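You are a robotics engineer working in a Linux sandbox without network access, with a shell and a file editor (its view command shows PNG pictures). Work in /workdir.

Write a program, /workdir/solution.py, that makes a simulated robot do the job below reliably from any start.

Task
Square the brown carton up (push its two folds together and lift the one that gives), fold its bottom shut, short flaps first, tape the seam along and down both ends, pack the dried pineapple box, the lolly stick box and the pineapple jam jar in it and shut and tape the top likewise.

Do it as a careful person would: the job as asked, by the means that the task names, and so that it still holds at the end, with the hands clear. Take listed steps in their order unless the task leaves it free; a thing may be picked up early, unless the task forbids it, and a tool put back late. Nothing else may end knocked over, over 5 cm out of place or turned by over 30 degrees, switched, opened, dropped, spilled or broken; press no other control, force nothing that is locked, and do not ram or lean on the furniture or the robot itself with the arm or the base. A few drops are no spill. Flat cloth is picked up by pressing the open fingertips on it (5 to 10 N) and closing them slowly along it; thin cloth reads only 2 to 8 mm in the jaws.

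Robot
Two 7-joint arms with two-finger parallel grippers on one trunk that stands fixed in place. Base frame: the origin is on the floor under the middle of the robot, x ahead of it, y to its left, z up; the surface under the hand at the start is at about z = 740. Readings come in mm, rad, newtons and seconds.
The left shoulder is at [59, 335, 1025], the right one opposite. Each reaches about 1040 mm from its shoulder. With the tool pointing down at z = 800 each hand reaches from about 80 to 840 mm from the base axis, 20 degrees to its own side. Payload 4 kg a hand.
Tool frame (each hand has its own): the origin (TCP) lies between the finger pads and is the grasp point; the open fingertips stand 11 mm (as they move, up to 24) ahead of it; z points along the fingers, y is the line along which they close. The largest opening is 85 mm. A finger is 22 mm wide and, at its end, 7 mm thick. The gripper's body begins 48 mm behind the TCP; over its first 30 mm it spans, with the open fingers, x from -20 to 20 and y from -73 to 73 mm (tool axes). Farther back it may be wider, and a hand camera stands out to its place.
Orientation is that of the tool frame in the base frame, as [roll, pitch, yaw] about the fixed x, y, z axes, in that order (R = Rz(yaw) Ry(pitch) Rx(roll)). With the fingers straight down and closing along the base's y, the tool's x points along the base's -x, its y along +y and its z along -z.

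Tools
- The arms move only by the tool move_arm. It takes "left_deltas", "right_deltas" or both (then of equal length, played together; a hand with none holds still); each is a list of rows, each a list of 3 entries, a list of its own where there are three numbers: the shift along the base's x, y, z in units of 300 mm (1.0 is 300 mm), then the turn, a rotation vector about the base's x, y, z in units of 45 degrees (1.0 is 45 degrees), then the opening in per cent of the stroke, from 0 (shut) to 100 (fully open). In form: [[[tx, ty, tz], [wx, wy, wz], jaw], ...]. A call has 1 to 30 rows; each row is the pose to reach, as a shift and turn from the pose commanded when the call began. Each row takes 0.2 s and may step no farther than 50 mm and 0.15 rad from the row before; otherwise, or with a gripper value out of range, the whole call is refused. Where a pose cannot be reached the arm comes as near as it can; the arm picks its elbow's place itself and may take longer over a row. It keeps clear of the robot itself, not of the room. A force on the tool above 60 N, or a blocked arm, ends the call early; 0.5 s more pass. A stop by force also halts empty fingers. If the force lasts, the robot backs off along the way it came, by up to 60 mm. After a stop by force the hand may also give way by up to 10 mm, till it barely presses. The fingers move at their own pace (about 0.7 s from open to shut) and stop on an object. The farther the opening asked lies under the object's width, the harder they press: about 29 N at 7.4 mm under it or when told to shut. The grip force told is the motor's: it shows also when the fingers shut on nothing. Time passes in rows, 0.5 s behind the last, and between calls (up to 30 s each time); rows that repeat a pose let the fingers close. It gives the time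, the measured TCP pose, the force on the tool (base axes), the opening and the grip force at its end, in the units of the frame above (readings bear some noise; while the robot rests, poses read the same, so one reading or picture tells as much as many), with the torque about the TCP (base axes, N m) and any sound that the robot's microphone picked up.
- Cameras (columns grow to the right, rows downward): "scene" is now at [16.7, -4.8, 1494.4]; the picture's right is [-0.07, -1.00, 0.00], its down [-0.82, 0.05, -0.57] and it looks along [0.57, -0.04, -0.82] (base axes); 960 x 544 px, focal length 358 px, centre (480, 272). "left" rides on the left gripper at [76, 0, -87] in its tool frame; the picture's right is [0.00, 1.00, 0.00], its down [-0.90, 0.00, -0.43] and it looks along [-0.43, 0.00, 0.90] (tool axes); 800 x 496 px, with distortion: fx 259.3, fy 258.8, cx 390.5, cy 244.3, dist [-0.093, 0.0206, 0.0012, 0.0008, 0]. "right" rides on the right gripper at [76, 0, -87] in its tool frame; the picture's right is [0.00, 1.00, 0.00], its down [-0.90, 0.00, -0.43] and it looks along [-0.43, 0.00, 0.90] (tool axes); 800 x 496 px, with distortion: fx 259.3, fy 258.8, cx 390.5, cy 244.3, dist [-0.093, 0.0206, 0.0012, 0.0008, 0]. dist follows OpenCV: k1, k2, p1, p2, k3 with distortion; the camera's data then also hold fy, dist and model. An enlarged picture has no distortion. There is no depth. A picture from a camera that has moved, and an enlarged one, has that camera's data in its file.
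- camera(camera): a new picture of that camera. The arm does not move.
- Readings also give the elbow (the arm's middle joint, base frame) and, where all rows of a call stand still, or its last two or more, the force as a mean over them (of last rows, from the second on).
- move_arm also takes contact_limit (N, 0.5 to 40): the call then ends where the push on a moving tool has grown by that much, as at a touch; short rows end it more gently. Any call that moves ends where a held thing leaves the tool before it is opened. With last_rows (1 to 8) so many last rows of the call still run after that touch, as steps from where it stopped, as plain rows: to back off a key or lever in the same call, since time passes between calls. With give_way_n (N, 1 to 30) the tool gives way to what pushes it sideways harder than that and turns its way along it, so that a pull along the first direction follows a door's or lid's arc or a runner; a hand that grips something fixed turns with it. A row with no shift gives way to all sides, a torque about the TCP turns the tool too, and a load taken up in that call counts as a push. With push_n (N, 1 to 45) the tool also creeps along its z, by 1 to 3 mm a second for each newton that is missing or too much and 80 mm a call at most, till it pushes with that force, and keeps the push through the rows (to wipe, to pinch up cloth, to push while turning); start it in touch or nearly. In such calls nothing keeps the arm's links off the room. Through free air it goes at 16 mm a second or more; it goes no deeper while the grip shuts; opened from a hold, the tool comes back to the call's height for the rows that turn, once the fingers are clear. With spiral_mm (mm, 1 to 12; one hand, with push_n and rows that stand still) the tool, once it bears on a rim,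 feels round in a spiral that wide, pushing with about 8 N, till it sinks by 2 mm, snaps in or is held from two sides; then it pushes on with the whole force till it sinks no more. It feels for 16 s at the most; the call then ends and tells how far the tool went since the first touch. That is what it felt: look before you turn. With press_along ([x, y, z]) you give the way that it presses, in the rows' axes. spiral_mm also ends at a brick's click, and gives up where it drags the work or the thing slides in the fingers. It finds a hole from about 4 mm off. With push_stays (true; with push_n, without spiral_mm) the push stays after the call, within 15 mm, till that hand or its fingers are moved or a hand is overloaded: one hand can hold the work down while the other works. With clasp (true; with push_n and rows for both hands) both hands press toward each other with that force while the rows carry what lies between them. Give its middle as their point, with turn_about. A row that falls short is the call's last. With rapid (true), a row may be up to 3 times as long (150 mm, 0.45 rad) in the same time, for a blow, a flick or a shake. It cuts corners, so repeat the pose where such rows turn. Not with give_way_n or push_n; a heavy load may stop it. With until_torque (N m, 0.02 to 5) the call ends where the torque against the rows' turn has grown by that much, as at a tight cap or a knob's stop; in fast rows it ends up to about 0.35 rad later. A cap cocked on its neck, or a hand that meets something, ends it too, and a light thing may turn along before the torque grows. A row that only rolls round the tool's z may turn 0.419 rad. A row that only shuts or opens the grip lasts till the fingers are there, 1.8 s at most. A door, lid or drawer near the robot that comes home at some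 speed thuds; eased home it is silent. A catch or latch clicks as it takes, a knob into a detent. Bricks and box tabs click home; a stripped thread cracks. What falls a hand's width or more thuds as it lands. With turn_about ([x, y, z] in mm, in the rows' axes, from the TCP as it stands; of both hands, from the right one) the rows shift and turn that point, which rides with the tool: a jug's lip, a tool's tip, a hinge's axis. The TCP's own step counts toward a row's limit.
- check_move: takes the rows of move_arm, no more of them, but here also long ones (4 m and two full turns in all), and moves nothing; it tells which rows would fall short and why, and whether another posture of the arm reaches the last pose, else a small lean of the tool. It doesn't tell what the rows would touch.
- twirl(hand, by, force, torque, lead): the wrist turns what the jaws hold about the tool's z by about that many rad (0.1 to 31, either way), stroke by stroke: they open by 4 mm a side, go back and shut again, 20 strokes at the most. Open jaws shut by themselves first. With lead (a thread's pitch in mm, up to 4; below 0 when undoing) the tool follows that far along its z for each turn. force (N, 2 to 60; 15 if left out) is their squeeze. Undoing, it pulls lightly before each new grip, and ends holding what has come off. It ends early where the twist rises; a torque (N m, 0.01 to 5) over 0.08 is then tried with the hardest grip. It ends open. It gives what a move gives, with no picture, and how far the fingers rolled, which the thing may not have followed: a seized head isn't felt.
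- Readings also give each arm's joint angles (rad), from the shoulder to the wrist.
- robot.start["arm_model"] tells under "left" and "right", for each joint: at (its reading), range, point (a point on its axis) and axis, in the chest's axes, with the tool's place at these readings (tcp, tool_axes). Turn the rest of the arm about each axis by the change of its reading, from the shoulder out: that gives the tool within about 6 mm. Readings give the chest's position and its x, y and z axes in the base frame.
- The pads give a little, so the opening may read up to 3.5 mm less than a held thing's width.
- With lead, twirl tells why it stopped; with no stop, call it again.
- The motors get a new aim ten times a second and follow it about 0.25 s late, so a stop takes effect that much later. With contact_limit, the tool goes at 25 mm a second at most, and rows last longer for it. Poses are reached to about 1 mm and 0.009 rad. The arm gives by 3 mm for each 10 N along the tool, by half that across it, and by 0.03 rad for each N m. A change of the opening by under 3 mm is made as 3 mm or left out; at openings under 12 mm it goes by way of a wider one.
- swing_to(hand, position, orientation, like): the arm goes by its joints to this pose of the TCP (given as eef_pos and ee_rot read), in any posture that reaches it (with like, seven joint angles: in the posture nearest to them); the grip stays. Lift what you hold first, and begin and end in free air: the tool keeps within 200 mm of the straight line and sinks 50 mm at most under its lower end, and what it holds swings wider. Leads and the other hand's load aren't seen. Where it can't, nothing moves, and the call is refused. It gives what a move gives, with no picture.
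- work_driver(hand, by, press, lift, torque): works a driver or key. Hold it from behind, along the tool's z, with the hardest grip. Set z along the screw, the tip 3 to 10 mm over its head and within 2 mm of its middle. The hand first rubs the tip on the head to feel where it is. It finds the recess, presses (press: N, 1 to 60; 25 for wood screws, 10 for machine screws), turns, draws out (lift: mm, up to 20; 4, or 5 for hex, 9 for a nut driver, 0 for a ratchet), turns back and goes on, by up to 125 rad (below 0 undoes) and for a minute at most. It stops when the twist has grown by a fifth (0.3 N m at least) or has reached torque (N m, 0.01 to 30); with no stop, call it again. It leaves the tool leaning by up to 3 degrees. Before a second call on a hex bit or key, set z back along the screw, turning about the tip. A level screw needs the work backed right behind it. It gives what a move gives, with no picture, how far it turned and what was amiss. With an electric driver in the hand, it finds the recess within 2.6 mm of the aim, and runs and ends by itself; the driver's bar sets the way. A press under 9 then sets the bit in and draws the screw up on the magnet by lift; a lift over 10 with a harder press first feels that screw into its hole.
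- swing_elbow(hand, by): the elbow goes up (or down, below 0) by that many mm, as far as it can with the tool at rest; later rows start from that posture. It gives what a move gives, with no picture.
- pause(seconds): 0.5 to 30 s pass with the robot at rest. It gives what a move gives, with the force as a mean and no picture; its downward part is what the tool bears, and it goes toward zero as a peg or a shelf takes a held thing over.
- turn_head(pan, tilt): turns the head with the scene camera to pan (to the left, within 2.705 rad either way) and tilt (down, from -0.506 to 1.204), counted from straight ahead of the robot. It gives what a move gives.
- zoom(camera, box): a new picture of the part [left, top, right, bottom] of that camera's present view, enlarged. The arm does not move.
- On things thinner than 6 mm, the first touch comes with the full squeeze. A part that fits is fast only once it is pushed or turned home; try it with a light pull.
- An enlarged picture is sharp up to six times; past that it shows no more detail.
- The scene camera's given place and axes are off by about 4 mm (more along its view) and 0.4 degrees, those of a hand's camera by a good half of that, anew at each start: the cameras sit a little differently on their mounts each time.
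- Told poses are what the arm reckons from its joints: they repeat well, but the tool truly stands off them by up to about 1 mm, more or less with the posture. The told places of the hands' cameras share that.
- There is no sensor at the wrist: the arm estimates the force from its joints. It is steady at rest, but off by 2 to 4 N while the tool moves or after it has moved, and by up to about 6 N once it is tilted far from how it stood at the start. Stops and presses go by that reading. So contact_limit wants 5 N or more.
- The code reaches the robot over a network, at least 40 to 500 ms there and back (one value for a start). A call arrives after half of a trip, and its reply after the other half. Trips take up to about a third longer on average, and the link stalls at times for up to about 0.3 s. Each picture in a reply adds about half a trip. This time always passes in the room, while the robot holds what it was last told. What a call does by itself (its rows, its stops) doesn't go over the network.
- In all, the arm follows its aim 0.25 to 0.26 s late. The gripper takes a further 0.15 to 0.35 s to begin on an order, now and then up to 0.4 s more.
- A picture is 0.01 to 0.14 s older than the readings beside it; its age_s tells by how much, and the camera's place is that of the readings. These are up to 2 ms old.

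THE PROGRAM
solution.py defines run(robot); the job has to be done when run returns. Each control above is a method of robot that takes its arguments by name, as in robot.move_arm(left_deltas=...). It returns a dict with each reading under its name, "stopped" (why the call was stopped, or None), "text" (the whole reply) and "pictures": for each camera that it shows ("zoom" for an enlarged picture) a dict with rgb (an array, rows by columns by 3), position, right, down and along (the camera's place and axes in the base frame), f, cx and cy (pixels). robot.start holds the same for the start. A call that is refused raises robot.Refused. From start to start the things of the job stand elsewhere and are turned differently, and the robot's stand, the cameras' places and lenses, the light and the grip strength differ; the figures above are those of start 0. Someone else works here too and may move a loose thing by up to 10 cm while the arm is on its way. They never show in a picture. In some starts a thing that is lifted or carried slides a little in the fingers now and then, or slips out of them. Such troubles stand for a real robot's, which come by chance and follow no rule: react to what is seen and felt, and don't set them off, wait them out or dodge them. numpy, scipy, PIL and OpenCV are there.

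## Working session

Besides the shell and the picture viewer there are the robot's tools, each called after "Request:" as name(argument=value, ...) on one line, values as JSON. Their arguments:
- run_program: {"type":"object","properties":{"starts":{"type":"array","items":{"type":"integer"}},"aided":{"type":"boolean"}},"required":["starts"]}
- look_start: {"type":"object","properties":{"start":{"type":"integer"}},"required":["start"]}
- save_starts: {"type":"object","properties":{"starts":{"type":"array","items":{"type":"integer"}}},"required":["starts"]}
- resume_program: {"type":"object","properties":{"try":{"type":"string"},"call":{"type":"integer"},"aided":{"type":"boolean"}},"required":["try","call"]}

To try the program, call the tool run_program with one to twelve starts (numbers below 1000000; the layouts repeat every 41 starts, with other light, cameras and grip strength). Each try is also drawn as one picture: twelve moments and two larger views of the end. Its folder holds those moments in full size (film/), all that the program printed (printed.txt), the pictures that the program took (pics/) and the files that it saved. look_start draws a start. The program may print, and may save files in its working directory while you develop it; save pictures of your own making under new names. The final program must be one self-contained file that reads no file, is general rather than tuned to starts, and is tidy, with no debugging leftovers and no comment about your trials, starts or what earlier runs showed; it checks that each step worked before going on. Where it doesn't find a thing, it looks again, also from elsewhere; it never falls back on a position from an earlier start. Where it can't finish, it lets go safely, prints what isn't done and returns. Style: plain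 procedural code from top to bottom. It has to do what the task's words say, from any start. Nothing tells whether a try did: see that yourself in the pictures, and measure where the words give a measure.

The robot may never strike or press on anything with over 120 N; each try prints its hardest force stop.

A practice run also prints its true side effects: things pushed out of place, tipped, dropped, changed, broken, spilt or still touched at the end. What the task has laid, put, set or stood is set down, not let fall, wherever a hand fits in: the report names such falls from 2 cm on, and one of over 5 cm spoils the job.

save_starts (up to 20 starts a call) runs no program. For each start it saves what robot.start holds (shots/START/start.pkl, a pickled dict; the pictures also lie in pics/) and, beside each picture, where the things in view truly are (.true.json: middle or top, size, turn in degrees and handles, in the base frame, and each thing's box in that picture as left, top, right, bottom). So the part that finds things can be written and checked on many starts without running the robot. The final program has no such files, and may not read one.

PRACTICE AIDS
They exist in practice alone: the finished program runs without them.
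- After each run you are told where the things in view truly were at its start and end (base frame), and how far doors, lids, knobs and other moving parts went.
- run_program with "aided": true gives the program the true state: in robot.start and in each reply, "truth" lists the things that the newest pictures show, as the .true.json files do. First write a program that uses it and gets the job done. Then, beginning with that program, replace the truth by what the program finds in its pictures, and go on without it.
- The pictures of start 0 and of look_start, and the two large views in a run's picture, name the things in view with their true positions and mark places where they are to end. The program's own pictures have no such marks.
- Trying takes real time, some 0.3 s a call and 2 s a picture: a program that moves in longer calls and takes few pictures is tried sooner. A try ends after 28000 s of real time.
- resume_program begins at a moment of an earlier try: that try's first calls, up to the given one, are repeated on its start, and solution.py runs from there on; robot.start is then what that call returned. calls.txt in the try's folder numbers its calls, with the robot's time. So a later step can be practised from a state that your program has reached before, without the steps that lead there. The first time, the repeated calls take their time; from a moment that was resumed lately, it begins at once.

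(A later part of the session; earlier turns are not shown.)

```bash
cd /workdir; sed -n '/== 7 /,/== 8 /p' runs/076_start474/log.txt | grep -E "!!|measure_hang|== " | sed -E 's/While trying to tape the bottom to the other end: //; s/\[ +/[/g; s/  +/ /g' | cut -c1-130 | head -60
```

```text
== 7 tape the bottom to the other end call 157 t411 C[429. -199. 869.] y90 t90 p88 bb90 fb90 lb90 rb90
172 FIT hang_gun measure_hang [106.7 -127.1 -8.2] q0.91 err[0.7 -0.3 -1.5]
176 FIT hang_gun measure_hang [113. -128.9 -9.7] q0.89 err[-0.1 -2.4 -0.6]
182 FIT tape_half measure_hang [113.3 -125.2 -11.7] q0.80 err[0.7 1.4 -1.8]
!! 187 stopped in row 23 (right hand): the held thing left the tool
!! 211 out of reach
247 FIT hang_gun measure_hang [106.1 -129. -7.4] q0.92 err[-0.1 -1.1 -0.1]
251 FIT hang_gun measure_hang [114.1 -129.9 -10.1] q0.88 err[-0. -3.3 -0.7]
258 FIT tape_half measure_hang [141.2 -194. 11.2] q-0.42 err[123.9 -244.6 -418.1]
!! 258 the gun does not hang in the fingers
276 FIT hang_gun measure_hang [138.3 -105.2 -2.1] q0.55 err[26.5 25. 6.5]
282 FIT tape_half measure_hang [138. -106. -3.5] q0.53 err[24.7 24.8 5.9]
!! 282 the gun has turned in the fingers
288 FIT let_go measure_hang [137.5 -108.2 -3.8] q0.48 err[21.1 21.1 6.9]
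!! 315 stopped in row 8 (right hand): the held thing left the tool
332 FIT hang_gun measure_hang [140. -102.5 1. ] q0.57 err[28.2 24.6 9. ]
338 FIT tape_half measure_hang [139.2 -102.8 -1. ] q0.52 err[23.8 24.2 8.2]
!! 338 the gun has turned in the fingers
344 FIT let_go measure_hang [138.4 -104.6 -1.9] q0.49 err[21. 21.3 7.6]
368 FIT hang_gun measure_hang [138.7 -102.6 -1.6] q0.59 err[28.5 24.8 9.6]
374 FIT tape_half measure_hang [138.2 -103.8 -2.6] q0.55 err[25.8 22.6 8.4]
!! 374 the gun has turned in the fingers
380 FIT let_go measure_hang [137.8 -105.2 -3.7] q0.53 err[23.9 21.2 8.2]
414 FIT hang_gun measure_hang [138.5 -103.5 -1.7] q0.58 err[27.7 24.2 9.3]
420 FIT tape_half measure_hang [137.9 -104.1 -3. ] q0.54 err[25.2 23.5 8.3]
!! 420 the gun has turned in the fingers
426 FIT let_go measure_hang [137.6 -106.1 -3.9] q0.52 err[23. 21. 8.3]
450 FIT hang_gun measure_hang [138.7 -103.2 -1.5] q0.58 err[28. 23.2 9.4]
456 FIT tape_half measure_hang [137.6 -104.6 -2.8] q0.56 err[25.1 22.5 8.7]
!! 456 the gun has turned in the fingers
462 FIT let_go measure_hang [137.5 -105.4 -3.2] q0.53 err[23.4 20.5 8.4]
486 FIT hang_gun measure_hang [138.5 -102.3 -1.6] q0.58 err[27.8 22.8 9. ]
492 FIT tape_half measure_hang [138.2 -104. -2.8] q0.56 err[24.7 20.7 9.4]
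!! 492 the gun has turned in the fingers
498 FIT let_go measure_hang [137.4 -104.3 -4.1] q0.51 err[22.1 21.1 8.6]
522 FIT hang_gun measure_hang [138.7 -101.9 -1.5] q0.58 err[28.6 25.7 9.7]
!! 527 stopped in row 4 (right hand): the held thing left the tool
545 FIT hang_gun measure_hang [107.1 -128.7 -7.5] q0.91 err[0.3 -1.8 -0.3]
549 FIT hang_gun measure_hang [112.8 -127. -10.3] q0.89 err[0.6 -0.2 -1.6]
555 FIT tape_half measure_hang [113.6 -125.4 -10.5] q0.81 err[0.9 0.9 -2.3]
== 8 lay it on its side call 576 t1308 C[432.5 -179. 869. ] y93 t90 p88 bb90 fb90 lb90 rb90
```

```bash
cd /workdir && cp final_v2.py solution.py && wc -l src/*.py
```

```text
  293 src/a_base.py
  504 src/b_see.py
  773 src/c_job.py
 1570 total
```

```bash
cd /workdir && cat src/c_job.py
```

```text
# ---------------------------------------------------------------- the tape gun

def hold_carton():
    """Press the left fingertips on the left end of the carton's top, one on each long flap."""
    ex = heading(state['carton']['yaw'])
    pose = tips_at(state['carton']['centre'] + UP * HALF_HIGH - ex * 85, leaning(-ex, 60), -ex, 85, -UP)
    approach(left=[shifted(pose, UP * 150), shifted(pose, UP * 70)])
    check_unmoved()
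    move(left=shifted(pose, -UP * 16), step=8)


def release_carton():
    move(left=shifted(aim('left'), UP * 165), step=20)
    rest('left')


def make_room(pose):
    """Drag the shut carton away if the right hand would meet it in a pose; tells whether it had to."""
    carton = state['carton']
    if not (carton['shut'] and in_carton(pose[0] + HAND @ pose[1].T, HALF_HIGH - 10)):
        return False
    rest('right')
    hold_carton()
    move(left=shifted(aim('left'), unit(level(carton['centre'] - pose[0], 0)) * 65), step=6, loose=True)
    release_carton()
    find_carton()
    return True


def side_up(axes):
    """1 if the gun lies with its hub up, -1 if with its plate up, and 0 if it stands on an edge."""
    return np.sign(axes[2, 2]) * (abs(axes[2, 2]) > abs(axes[2, 1]))


def gun_grip(centre, axes, opening):
    """The pose in which the right hand takes the gun by its handle.

    The hand's x runs to the nose of a gun with its hub up, and the other way if its plate is up,
    as far as the wrist allows. Close to the shoulder the hand leans, so that its wrist stands far enough out.
    """
    side = side_up(axes)
    x = unit(np.cross(axes[:, 1 if side else 2], UP))
    x = -x if abs(yaw_of(x)) > (120 if side else 90) else x
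    spot = centre + axes @ GUN_GRIP + UP * (18 if side else 4 + 16 * abs(axes[2, 0]))

    def room(lean):
        return min(np.linalg.norm(level(spot + x * HAND_LENGTH * sin(lean) - SHOULDERS['right'], 0)), 250)

    return spot, frame(leaning(x, max((0, 12, -12, 24, -24, -36), key=room)), x), opening


def seize_gun(centre, axes):
    """Shut the right hand on the handle of the gun where it was spotted; gives its middle and axes."""
    beside = centre[1] > state['carton']['centre'][1] - 260
    for _ in range(3 if axes[2, 2] == 1 else 0):
        approach(right=shifted(gun_grip(centre, axes, 60), axes[:, 0] * 45 + UP * (250 if beside else 150)))
        before = centre
        centre, yaw = look_closer(photo('right'), LYING_GUN, centre, yaw_of(axes[:, 0]), (20, 20, 13), .6)
        axes = attitude(yaw)
        if np.linalg.norm(centre - before) < 20:
            break
    pose = gun_grip(centre, axes, 60 if side_up(axes) else 75)
    above = shifted(pose, UP * 70)
    approach(right=(level(pose[0], CLEAR_HEIGHT), *pose[1:]) if beside else [shifted(pose, UP * 150), above], step=25)
    if move(right=pose, step=8, touch=12) and aim('right')[0][2] > pose[0][2] + 5:
        raise Hitch('the hand met something on its way down to the gun')
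    if not 18 < grip('right', 0) < 44:
        raise Hitch("the gun's handle is not between the fingers")
    if not state['gun taken']:
        state.update({'gun home': (centre, axes), 'gun taken': True})
    return centre, axes


def slide_gun(centre, goal, yaw):
    """Slide the seized gun's middle to a goal, round the outside of the carton, and turn the hand to a yaw."""
    pose, goal = aim('right'), level(goal, centre[2])
    angle = yaw - yaw_of(pose[1][:, 0])
    ends = [spot + RIGHT * (spot[1] - min(centre[1], goal[1])) for spot in (centre, goal)]
    way = [(ends[0], 0)] + [(ends[1], angle * t) for t in np.linspace(0, 1, 2 + int(abs(angle) / 30))] + [(goal, angle)]
    move(right=[carried(pose, centre, spot, turn(UP, a)) for spot, a in way], step=15, twist=3, holding=True)
    state['seen']['gun'] = np.array([goal[0], goal[1], yaw])


def leave_gun():
    grip('right', 60)
    state['held'].pop('right', None)
    move(right=shifted(aim('right'), UP * 200))


def right_gun(centre, axes):
    """Lift the seized gun off what it leans on, and lower it at its parking place with its nose trailing.

    If it comes to stand on an edge, it is leant over until it lies flat.
    """
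    start, hand, _ = aim('right')
    down, length = frame(-UP, AHEAD), GUN_NOSE - GUN_GRIP[0]
    forward = AHEAD * np.sign(axes[:, 0] @ hand[:, 0])
    nose = level(state['park'] + AHEAD * 40 + forward * GUN_NOSE, TABLE + 20)
    arc = [(nose + (UP * sin(a) - forward * cos(a)) * length, down, 0) for a in (85, 70, 55, 40, 25, 13)]
    high = max(min(start[2], (centre + axes[:, 0] * GUN_NOSE)[2]) + length + 20, arc[0][0][2])
    move(right=[(level(start, high), hand, 0), (level(arc[0][0], high), down, 0)], step=20, twist=5, holding=True)
    move(right=arc, step=12)
    if reading('right', 'opening') < 30:
        move(right=shifted(arc[-1], -UP * 35), step=4, touch=8)
        leave_gun()
        return
    toward = -RIGHT * np.sign(axes[:, 2] @ hand[:, 1])
    foot = level(arc[-1][0] + toward * GUN_HEIGHT, TABLE)
    move(right=[carried(arc[-1], foot, foot, turn(np.cross(UP, toward), a)) for a in (15, 30, 45)], step=8, twist=3)
    grip('right', 85)
    move(right=[shifted(aim('right'), aim('right')[1][:, 2] * -70), shifted(arc[-1], UP * 200)[:2] + (85,)], step=12)


def clear_gun_away():
    """Bring the gun to lie at its parking place with its hub up, if it has fallen or lies in the carton's way.

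    Once the hand has laid it there, the head's less exact view of it is given more slack.
    """
    for slack in (20, 42, 42, 42, 42, 42):
        centre, axes = spot_gun()
        flat = abs(axes[2, 2]) > cos(20) and centre[2] < TABLE + GUN_HEIGHT + 25
        if flat and side_up(axes) > 0 and axes[0, 0] > .6 and centre[1] < state['park'][1] + slack:
            return
        if make_room(gun_grip(centre, axes, 75)):
            continue
        centre, axes = seize_gun(centre, axes)
        hand = aim('right')[1]
        backward = axes[:, 1] @ hand[:, 1] > 0
        if not flat or reading('right', 'opening') > 30:
            right_gun(centre, axes)
        elif side_up(axes) > 0 or backward or hand[2, 2] > -cos(6):
            slide_gun(centre, state['park'] + AHEAD * 50, math.copysign(100, yaw_of(hand[:, 0])) * backward)
            leave_gun()
        else:
            slide_gun(centre, state['park'] + AHEAD * 50, 0)
            move(right=(level(aim('right')[0], TABLE + GUN_HEIGHT + 14), *aim('right')[1:]), step=8, touch=12)
            hang_gun(-1)
            lay_gun()
        rest('right')
    raise Hitch('the gun does not come to lie at its parking place')


def put_gun_back():
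    find_carton()
    clear_gun_away()
    home, home_axes = state['gun home']
    for slack in (20, 32, 40):
        centre, axes = spot_gun()
        if np.linalg.norm(centre - home) < slack and axes[:, 0] @ home_axes[:, 0] > cos(12):
            return
        slide_gun(seize_gun(centre, axes)[0], home, yaw_of(home_axes[:, 0]))
        leave_gun()
        rest('right')
    raise Hitch('the gun is not back in its place')


def hang_gun(side):
    """Lift the seized gun and let it swing nose down in an eased grip, the hand leaning back from it."""
    start, axes, _ = aim('right')
    width, strength = reading('right', 'opening'), reading('right', 'grip_force')
    force, tilt = 13, 34
    eased = width - FULL_SQUEEZE * force / strength
    grip('right', eased)
    state['held']['right'] = hang_of(GUN_HANG, -125, -8)
    nose = level(start + AHEAD * side * (GUN_NOSE - GUN_GRIP[0]), TABLE)
    arc = [(nose + turn(RIGHT, -side * a) @ (start - nose), axes, eased) for a in range(10, 61, 10)]
    high = level(arc[-1][0], 1060)
    move(right=arc + [(high, axes, eased)], step=15, holding=True)
    for _ in range(4):
        move(right=(high, turn(RIGHT, tilt) @ axes, eased), twist=3, holding=True)
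        grip('right', 0)
        hang = measure_hang()
        if hang > GUN_HANG - 5:
            return
        if hang < 85:
            force -= 2
        tilt += min(GUN_HANG - hang, 12)
        eased = width - FULL_SQUEEZE * force / strength
        grip('right', eased)
    grip('right', 0)
    raise Hitch('the gun does not swing down in the fingers')


def gun_pose(spot, axes, point=ROLLER):
    """The right hand's pose that brings a point of the held gun to a spot."""
    offset, rotation = state['held']['right']
    return spot + axes @ (offset - point), axes @ rotation, 0


def roller_at(spot, ex, slope):
    """The pose for taping along ex, with the gun standing at a slope to that direction."""
    u, w = -ex * cos(slope) - UP * sin(slope), np.cross(UP, ex)
    return gun_pose(spot, np.column_stack([u, np.cross(w, u), w]))


def lay_gun():
    """Set the gun's nose on its parking place and lower the handle."""
    nose = np.array([GUN_NOSE, 0, -GUN_HEIGHT])
    spot = level(state['park'] + AHEAD * GUN_NOSE, TABLE)
    steep = gun_pose(spot, turn(RIGHT, -68), nose)
    move(right=[shifted(steep, UP * 130), shifted(steep, UP * 15)], step=25, twist=5, holding=True)
    tilt = math.degrees(math.asin(steep[1][0, 2]))
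    arc = [(gun_pose(spot, turn(RIGHT, -a), nose)[0], frame(leaning(-AHEAD, tilt * max(a - 8, 0) / 60), AHEAD), 0)
           for a in (60, 50, 40, 30, 20, 8)]
    move(right=arc, step=12, twist=3)
    move(right=(level(arc[-1][0], TABLE + GUN_HEIGHT + 2), arc[-1][1], 0), step=2, touch=7)
    leave_gun()


# ---------------------------------------------------------------- squaring and turning the carton

def align_flat():
    """Drag the flat carton with two fingertips until it lies straight before the robot."""
    goal = level(state['station'] + RIGHT * 47 + AHEAD * 10, TABLE)
    for _ in range(4):
        carton = find_carton()
        centre, yaw = level(carton['centre'], TABLE), carton['yaw']
        if np.linalg.norm(centre - goal) < 15 and abs(yaw + 90) < 5:
            return
        ex = heading(yaw)
        spots = {hand: centre + ex * side * 120 + UP * 4.5 for hand, side in HANDS.items()}
        poses = {hand: tips_at(spot, reaching(hand, spot), np.cross(UP, ex), 0, -UP) for hand, spot in spots.items()}
        approach(**{hand: [shifted(pose, UP * 150), shifted(pose, UP * 25)] for hand, pose in poses.items()})
        move(step=5, **poses)
        turns = np.linspace(0, -90 - yaw, 5)
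        move(step=10, twist=2, **{hand: [carried(pose, centre, goal, turn(UP, a)) for a in turns]
                                  for hand, pose in poses.items()})
        expect_carton(goal, -90)
        move(step=25, **{hand: shifted(aim(hand), UP * 150) for hand in HANDS})
        rest(*HANDS)
    raise Hitch('the flat carton does not stay where it is dragged')


def fold_poses(fold, ex, angle, squeeze=None):
    """Both hands' poses while the carton opens to an angle, from flat with its left fold at `fold`.

    The left finger pushes the fold that stays on the table. The right hand's outer finger
    pushes the other fold and lifts it; at the end its inner finger presses on the top.
    """
    if squeeze is None:
        squeeze = np.interp(angle, [12, 20, 30, 40, 50, 60, 90], [16, 12, 6, 3, 2, 1, 1])
    fold = fold + ex * 115 * (1 - max(cos(angle), 0))
    lean = np.interp(angle, [68, 90], [0, 40])
    height = 1.2 + 22 * sin(lean)
    face = (height * cos(angle) - CARD) / sin(angle) if angle > 60 else -CARD * sin(angle)
    left = tips_at(fold + ex * (face + squeeze) + UP * height, leaning(-ex, lean), -ex, 0, ex)

    opening = np.interp(angle, [45, 80], [85, 45])
    lean = np.interp(angle, [12, 40, 68, 80, 110, 135], [9, 14, 28, 33, 33, 16])
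    depth = np.interp(angle, [12, 40, 80, 100, 110], [1.5, 8, 15, 17, 21.5])
    wall, normal = ex * cos(angle) + UP * sin(angle), ex * sin(angle) - UP * cos(angle)
    corner = fold + ex * 220 + UP * CARD + wall * 160
    half = (ex * cos(lean) - UP * sin(lean)) * opening / 2
    if angle < 20:
        spot = corner - UP * depth - ex * squeeze - half
    elif angle < 70:
        bulge = CARD * sin(angle) - (depth - CARD * cos(angle)) * sin(lean) / cos(lean)
        spot = corner - UP * depth + ex * (bulge - squeeze) - half
    elif angle <= 110:
        spot = corner + normal * CARD - wall * depth - ex * squeeze - half
    else:
        spot = corner + UP * 3 - ex * 30 + half
    return left, tips_at(spot, leaning(ex, lean), -np.cross(UP, ex), opening, UP * 0)


def square_up():
    """Push the two folds together, lift the one that gives, and bend it past square."""
    carton = find_carton()
    if carton['angle'] > 65:
        return
    if carton['angle'] <= 10:
        align_flat()
        carton.update(centre=calibrate(), angle=2)
        state['seen']['carton'][:2] = carton['centre'][:2]
    start, ex = carton['angle'], heading(carton['yaw'])
    fold = level(carton['centre'], TABLE) - ex * (225 - 35 * cos(start))

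    def open_through(angles, step):
        poses = [fold_poses(fold, ex, max(angle, start)) for angle in angles]
        move([pair[0] for pair in poses], [pair[1] for pair in poses], step)

    left, right = fold_poses(fold, ex, start, squeeze=-9)
    half_way = shifted((right[0], frame(-UP, ex), 85), UP * 220)
    approach(left=[shifted(left, UP * 220), shifted(left, UP * 100), shifted(left, UP * 15)],
             right=[half_way, shifted(right, UP * 100), shifted(right, UP * 15)])
    check_unmoved()
    if move(left, right, step=4, touch=12):
        raise Hitch('a finger came down on the carton')
    expect_carton(fold + ex * 220, carton['yaw'], angle=80)
    open_through([2, 4, 8, 12], 3)
    open_through([16, 20, 25, 30, 35, 40], 6)
    open_through([50, 60, 68, 72, 76, 80, 85, 90, 95, 100, 105, 110], 9)
    left = shifted(aim('left'), -ex * 20 + UP * 10)
    away = shifted(left, UP * 90 - left[1][:, 2] * 130)
    move(left=[left, away, shifted(away, UP * 100)], step=25)
    bends = [fold_poses(fold, ex, angle)[1] for angle in np.linspace(110, 131, 6)]
    move(right=bends, step=10)
    wait(3)
    free = fold_poses(fold, ex, 105)[1]
    move(right=bends[::-1] + [free, shifted(free, UP * 20 + ex * 15), shifted(free, UP * 50 + ex * 40)], step=10)
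    move(right=[shifted(free, UP * 150 + ex * 80), (free[0] + UP * 190 + ex * 120, frame(-UP, ex), 60)])
    rest(*HANDS)
    if find_carton()['angle'] < 65:
        raise Hitch('the carton has not stayed square')


def clasp_poses(centre, axis, reaches, inward, leans, cameras):
    """Both hands' open fingertips on two opposite walls; the cameras stand out to one side."""
    return {hand: tips_at(centre + axis * side * reach, inward * cos(lean) - axis * side * sin(lean),
                          axis * cameras, 60, -axis * side)
            for (hand, side), reach, lean in zip(HANDS.items(), reaches, leans)}


def tip_over(roll):
    """Clasp the carton by its short walls and give it a quarter turn about its length, to `roll`."""
    carton = find_carton()
    if carton['roll'] == roll:
        return
    centre, ex, skew = carton['centre'], heading(carton['yaw']), 160 * cos(carton['angle'])
    hold = centre - np.cross(UP, ex) * (18 if roll == 270 else 0)
< truncated lines 323-449 >
...), shifted(pose, UP * 130 - ex * 70)], step=30)


def shut_flaps(end):
    """Fold the short flaps in, then those long ones that still stand, and hold them till their creases have set."""
    carton, away = state['carton'], {}
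    ex = straight_carton()[1]
    if carton['shut'] < end or len(carton['upright']) == 2:
        fold_short_flaps(end)
    if -1 in carton['upright']:
        approach(left=shifted(long_edge(-1, 0, -60), -ex * 20), step=30)
        follow_carton()
        press(6, left=edge_press(-1, 86))
        carton['upright'].remove(-1)
        away['left'] = [near_face(a, 5) for a in (80, 60, 40)] + [shifted(near_face(40, 5), UP * 120)]
    if 1 in carton['upright']:
        if away:
            move(left=[long_edge(-1, 80, -10), long_edge(-1, 55, -15), long_edge(-1, 35, -20), near_face(30, 15)],
                 step=15)
            press(8, left=[near_face(a) for a in range(40, 91, 10)] + [near_face(90, -7)])
        move(right=[shifted(aim('right'), UP * 135), long_edge(1, 0, -50)], step=30)
        follow_carton()
        press(6, right=edge_press(1, 90))
        away['right'] = [long_edge(1, a, -8) for a in (85, 65, 45)] + [long_edge(1, 45, -120)]
    carton.update(flaps=52, upright=[])
    if away:
        wait(10)
        move(step=15, **away)
        rest(*HANDS)
    follow_carton()
    carton['upright'] = upright_flaps()
    verify(not carton['upright'], 'the long flaps are not folded in')
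    carton['upright'] = []


def press_on(pose, direction, travel, depth):
    """Feel along a direction from a pose until the roller touches, and press; gives the shift made.

    A stop slackens both arms, so the left hand's hold is renewed.
    """
    before, hold, rips = reading('right', 'wrist_force'), aim('left'), state['rips']
    goal = shifted(pose, direction * travel)
    while move(right=goal, step=1.5, touch=5, holding=True):
        found = (measured('right')[0] - pose[0]) @ direction
        move(hold, shifted(pose, direction * (found + depth)), step=4, holding=True)
        if (before - reading('right', 'wrist_force')) @ direction > (3.5 if state['rips'] > rips else 9):
            return direction * (found + depth)
    raise Hitch('the roller found no card')


def tape_half():
    """Tape from left of the middle along the seam and down the right wall, the left hand holding."""
    find_carton()
    clear_gun_away()
    straight_carton()
    slide_gun(seize_gun(*spot_gun())[0], state['park'], 0)
    hang_gun(1)
    centre, ex, _ = straight_carton()
    top = centre + UP * HALF_HIGH
    hold_carton()

    def roller(along, height, slope):
        return roller_at(top + ex * along + UP * height, ex, slope)

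    move(right=roller(345, 45, 80), step=25, twist=5, holding=True)
    if not -10 < measure_hang() - GUN_HANG < 15:
        raise Hitch('the gun has turned in the fingers')
    move(right=[roller(20, 40, 78), roller(-25, 24, 78)], step=25, holding=True)
    down = press_on(roller(-25, 24, 78), -UP, 26, 4)
    move(right=[shifted(roller(a, 24, slope), down) for a, slope in ((20, 80), (60, 82), (114, 82))],
         step=6, holding=True)
    state['carton']['flaps'] = 90
    move(right=[roller(124, 22, 82), roller(140, 18, 55), roller(142, 5, 28), roller(142, -9, 2)],
         step=18, twist=4, holding=True)
    inward = press_on(roller(142, -9, 2), -ex, 32, 4)
    move(right=shifted(roller(142, -56, 2), inward), step=4, holding=True)
    move(right=[roller(150, -54, 4), roller(215, -30, 40), roller(280, 45, 80)], step=18, twist=4, holding=True)
    release_carton()
    lay_gun()
    side = photo_from_above(centre + ex * 245, top[2] + 200)
    find_carton()
    verify(seam_taped([side, state['picture']], (-18, 18, 55, 90)), 'the seam is not taped')
    verify(all(taped(side, [HALF_LONG], height + np.arange(-4, 5, 2)) for height in (36, 20, 2)),
           'the tape does not run down the end')


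def spin():
    """Turn the carton end for end; the last time, it also makes way for the gun's own place."""
    swivel(0)
    if state['carton']['shut'] == 2:
        state['station'][1] = max(state['station'][1], state['gun home'][0][1] + 235)
    swivel(90)
    find_carton()
    if not seam_taped([state['picture']], [-70]) and seam_taped([state['picture']], [70]):
        raise Hitch('the carton has not turned round')


# ---------------------------------------------------------------- packing

def good_grip(name, centre, yaw):
    """The pose in which the left hand takes one of the goods, leaning so that it fits into the carton later."""
    _, width, height = SIZES[name]
    lean, offset, depth = (20, 0, 34) if name == JAR else (-10, 35, 22)
    camera = heading(yaw)
    pose = tips_at(centre + camera * offset + UP * (height / 2 - depth), leaning(camera, lean), camera, width, UP * 0)
    return opened(pose, width + 16)


def within_reach(pose, centre):
    """A pose of the left hand, tilted about a thing's middle if the wrist would be too near or too far."""
    way = level(pose[0] - pose[1][:, 2] * HAND_LENGTH - SHOULDERS['left'], 0)
    distance = np.linalg.norm(way)
    angle = math.degrees((distance - np.clip(distance, 260, 665)) / HAND_LENGTH)
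    return carried(pose, centre, centre, turn(np.cross(way, UP), angle))


def grip_inside(name, centre):
    """For taking a thing in the carton, where the hand only fits along the middle line.

    Gives the thing's middle and yaw and the hand's pose once the thing is on that line,
    and the pose rolled to one side in which the fingers reach round it.
    """
    ex, (along, across) = heading(state['carton']['yaw']), in_line(centre)
    centre, yaw = centre - np.cross(UP, ex) * across, yaw_of(-ex if name == JAR and along > 0 else ex)
    pose = good_grip(name, centre if name == JAR else centre - ex * max(along + 23, 0), yaw)
    pivot = pose[0] - pose[1][:, 2] * 57
    return centre, yaw, pose, carried(opened(pose, 80), pivot, pivot, turn(ex, np.clip(across * .7, -14, 14)))


def crowded(pose):
    return in_carton(pose[0] + HAND @ pose[1].T, SHORT_HINGE[1] + FLAP)


def shove_carton(spot):
    """Push the open carton away from a spot, with a finger on the inside of a flap."""
    ex, (along, across) = heading(state['carton']['yaw']), in_line(spot)
    beside = abs(across) - HALF_WIDE > abs(along) - HALF_LONG
    way = np.cross(ex, UP) * np.sign(across) * (HALF_WIDE + 65) if beside else ex * (HALF_LONG + 80)
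    pose = tips_at(state['carton']['centre'] + UP * 95, -UP, AHEAD, 0, -UP)
    approach(right=[shifted(pose, UP * 150), pose])
    move(right=[shifted(pose, way), shifted(pose, way * .8), shifted(pose, way * .8 + UP * 150)], step=12)
    rest('right')
    find_carton()


def reach_for(name):
    """Bring the left hand over one of the goods on the tray, following it if it is moved; gives its middle and yaw."""
    centre, yaw = spot_good(name)
    for _ in range(3):
        pose = good_grip(name, centre, yaw)
        if crowded(pose):
            raise Hitch(f'the {name} lies too close to the carton')
        approach(left=[shifted(pose, UP * 200), shifted(pose, UP * 130)])
        before, picture = centre, zoom_on(centre, 300) if name == JAR else photo('left')
        centre, yaw = look_closer(picture, good_shape(name), centre, yaw, *SEARCH[name])
        if np.linalg.norm(centre - before) < 15:
            break
    return centre, yaw


def take_good(name, centre, yaw, tilt):
    """Shut the left hand on one of the goods; gives its middle and yaw, and the hand's pose to these."""
    _, width, height = SIZES[name]
    if in_carton(centre, np.inf):
        centre, yaw, pose, reach = grip_inside(name, centre)
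        near = shifted(reach, UP * 55)
    else:
        pose = good_grip(name, centre, yaw)
        reach, near = within_reach(pose, centre), within_reach(shifted(pose, UP * 55), centre)
        if crowded(reach):
            shove_carton(centre)
    if state['attempt']:
        approach(left=shifted(near, UP * 145))
    if move(left=[near, reach], step=8, touch=10) and aim('left')[0][2] > reach[0][2] + 6:
        grip('left', 82)
        raise Hitch(f'the fingers met something on their way down to the {name}')
    reach = aim('left')
    # A box that has fallen on its side is narrower. A jar on its side lies to one side of its lid.
    tries = [(0, width), (0, height)] if name != JAR else [(26, width), (-26, width)] if tilt else [(0, width)]
    for offset, size in tries:
        shift = heading(yaw) * offset
        if offset:
            grip('left', reach[2])
            move(left=shifted(reach, shift), step=6)
        if abs(grip('left', size - 4) - size) < 4 and reading('left', 'grip_force') > 4:
            return centre + shift, yaw, (pose[0] + shift, pose[1], size - 4)
    raise Hitch(f'the {name} is not between the fingers')


def may_stay(name, centre, yaw, tilt):
    """Whether a thing that has slipped into the carton lies under its rim, but not so that the hand can take it."""
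    length, _, height = SIZES[name]
    along, across = in_line(centre)
    if name == JAR:
        awkward, top = tilt > 0, centre[2] + height / 2
    else:
        awkward = along > 7 or abs(wrap(yaw + 90, 180)) > 25 or centre[2] < FLOOR + PLACES[name][1] - 18
        top = centre[2] + height / 2 + length / 2 * sin(tilt)
    return (awkward or abs(across) > 30 or state['doubts'] > 2) and top < TABLE + 2 * HALF_HIGH


def pack(name):
    """Take one of the goods from where it is and set it down at its place in the carton."""
    _, width, height = SIZES[name]
    straight_carton()
    centre, yaw, tilt = spot_fallen_good(name) if state['attempt'] else (*reach_for(name), 0)
    if in_carton(centre, np.inf):
        state['doubts'] += 1
        if may_stay(name, centre, yaw, tilt):
            print(f'The {name} stays as it has slipped into the carton.')
            return
    centre, yaw, pose = take_good(name, centre, yaw, tilt)
    home, home_yaw = state['homes'].setdefault(name, (centre, yaw))
    state['held']['left'] = carried(pose, centre, home, turn(UP, home_yaw - yaw))
    above = level(centre, TABLE + 2 * HALF_HIGH + FLAP + 22 + height / 2)
    move(left=within_reach(shifted(pose, above - centre), above), step=20, holding=True)
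    middle, ex, _ = straight_carton()
    spot = level(middle + ex * PLACES[name][0], FLOOR + PLACES[name][1])
    angle = yaw_of(-ex if name == JAR else ex) - yaw
    half_way = above + level(spot - above, 0) / 2
    passing = within_reach(carried(pose, centre, half_way, turn(UP, angle / 2)), half_way)
    pose = carried(pose, centre, spot, turn(UP, angle))
    approach(left=[passing, shifted(pose, UP * (above - spot))], step=25, holding=True)
    check_unmoved()
    if move(left=shifted(pose, UP * 20), step=5, touch=8, holding=True):
        raise Hitch(f'the {name} does not go in')
    move(left=shifted(pose, -UP * (PLACES[name][1] - 5)), step=1.5, touch=6, holding=True)
    grip('left', width + 10)
    del state['held']['left']
    move(left=shifted(aim('left'), UP * 190), step=20)
    rest('left')
    verify(is_packed(name, spot), f'the {name} is not in the carton')


# ---------------------------------------------------------------- the job

def survey():
    """Clear the view, and choose the places for the carton and the gun from where the tray is."""
    rest(*HANDS)
    state['reply'] = state['robot'].turn_head(pan=-.2, tilt=1.)
    state['view'] = photo('scene')
    side = np.clip(find_tray_edge() - 188, -256, -200)
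    state['station'] = np.array([430, side, TABLE])
    find_carton()
    state['gun home'] = spot_gun()
    state['park'] = np.array([450, min(side - 400, state['gun home'][0][1]), TABLE + GUN_HEIGHT])


def let_go():
    """After a hitch, put back what is held, and take the hands up and aside."""
    for hand in HANDS:
        take_stock(hand)
    held = state['held']
    if 'left' in held:
        if reading('left', 'grip_force') > 4:
            above = shifted(held['left'], UP * 220)
            move(left=[(level(aim('left')[0], above[0][2]),) + aim('left')[1:], above,
                       shifted(held['left'], UP * 20)], step=20)
            move(left=shifted(held['left'], -UP * 15), step=1.5, touch=6)
        grip('left', held.pop('left')[2] + 16)
        move(left=(level(aim('left')[0], CLEAR_HEIGHT), *aim('left')[1:]), step=20, loose=True)
    if 'right' in held and grip('right', 0) > 15:
        withdraw('left')
        rest('left')
        move(right=shifted(aim('right'), UP * 50 + RIGHT * 40), step=15, holding=True, loose=True)
        move(right=roller_at(level(state['park'], 900) + AHEAD * 20, RIGHT, 80), step=25, twist=5, holding=True)
        try:
            measure_hang()
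            lay_gun()
        except Hitch:
            move(right=(level(aim('right')[0], TABLE + GUN_HEIGHT), *aim('right')[1:]), step=5, touch=8, loose=True)
            leave_gun()
    held.pop('right', None)
    if reading('right', 'opening') > 15:
        grip('right', max(aim('right')[2], 60))
    withdraw(*HANDS)
    rest(*HANDS)


def carry_out(task, step, *arguments):
    """Do a step, anew after a hitch, and tell whether it got done."""
    state['doubts'] = 0
    for attempt in range(12):
        state['attempt'] = attempt
        try:
            step(*arguments)
            return True
        except (Hitch, state['robot'].Refused) as hitch:
            print(f'While trying to {task}: {hitch}')
        for _ in range(3):
            try:
                let_go()
                break
            except (Hitch, state['robot'].Refused) as hitch:
                print(f'While letting go: {hitch}')
    return False


def seal(end, name):
    return [(f'fold the {name} shut', shut_flaps, end), (f'tape the {name} to one end', tape_half),
            ('turn the carton end for end', spin), (f'tape the {name} to the other end', tape_half)]


STEPS = ([('look over the table', survey), ('slide the gun aside', clear_gun_away),
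          ('square the carton up', square_up), ('stand it bottom up', tip_over, 90)] + seal(1, 'bottom')
         + [('lay it on its side', tip_over, 180), ('stand it upright', tip_over, 270)]
         + [(f'pack the {name}', pack, name) for name in (PINEAPPLE, LOLLY, JAR)] + seal(2, 'top')
         + [('put the gun back', put_gun_back)])


def begin(robot):
    state.update({'robot': robot, 'reply': robot.start, 'arm_model': robot.start['arm_model'], 'rips': 0,
                  'mounts': {camera: (np.zeros(3), np.eye(3)) for camera in ('scene', 'left', 'right')},
                  'seen': {}, 'held': {}, 'homes': {}, 'gun taken': False,
                  'carton': dict(angle=2, roll=0, shut=0, flaps=0, upright=[])})
    state['aim'] = {hand: measured(hand) + (min(85., float(reading(hand, 'opening'))),) for hand in HANDS}


def run(robot):
    begin(robot)
    for k, step in enumerate(STEPS):
        if not carry_out(*step):
            print('Not done:', '; '.join(task for task, *_ in STEPS[k:]))
            return
    print('The carton is packed and taped.')
```

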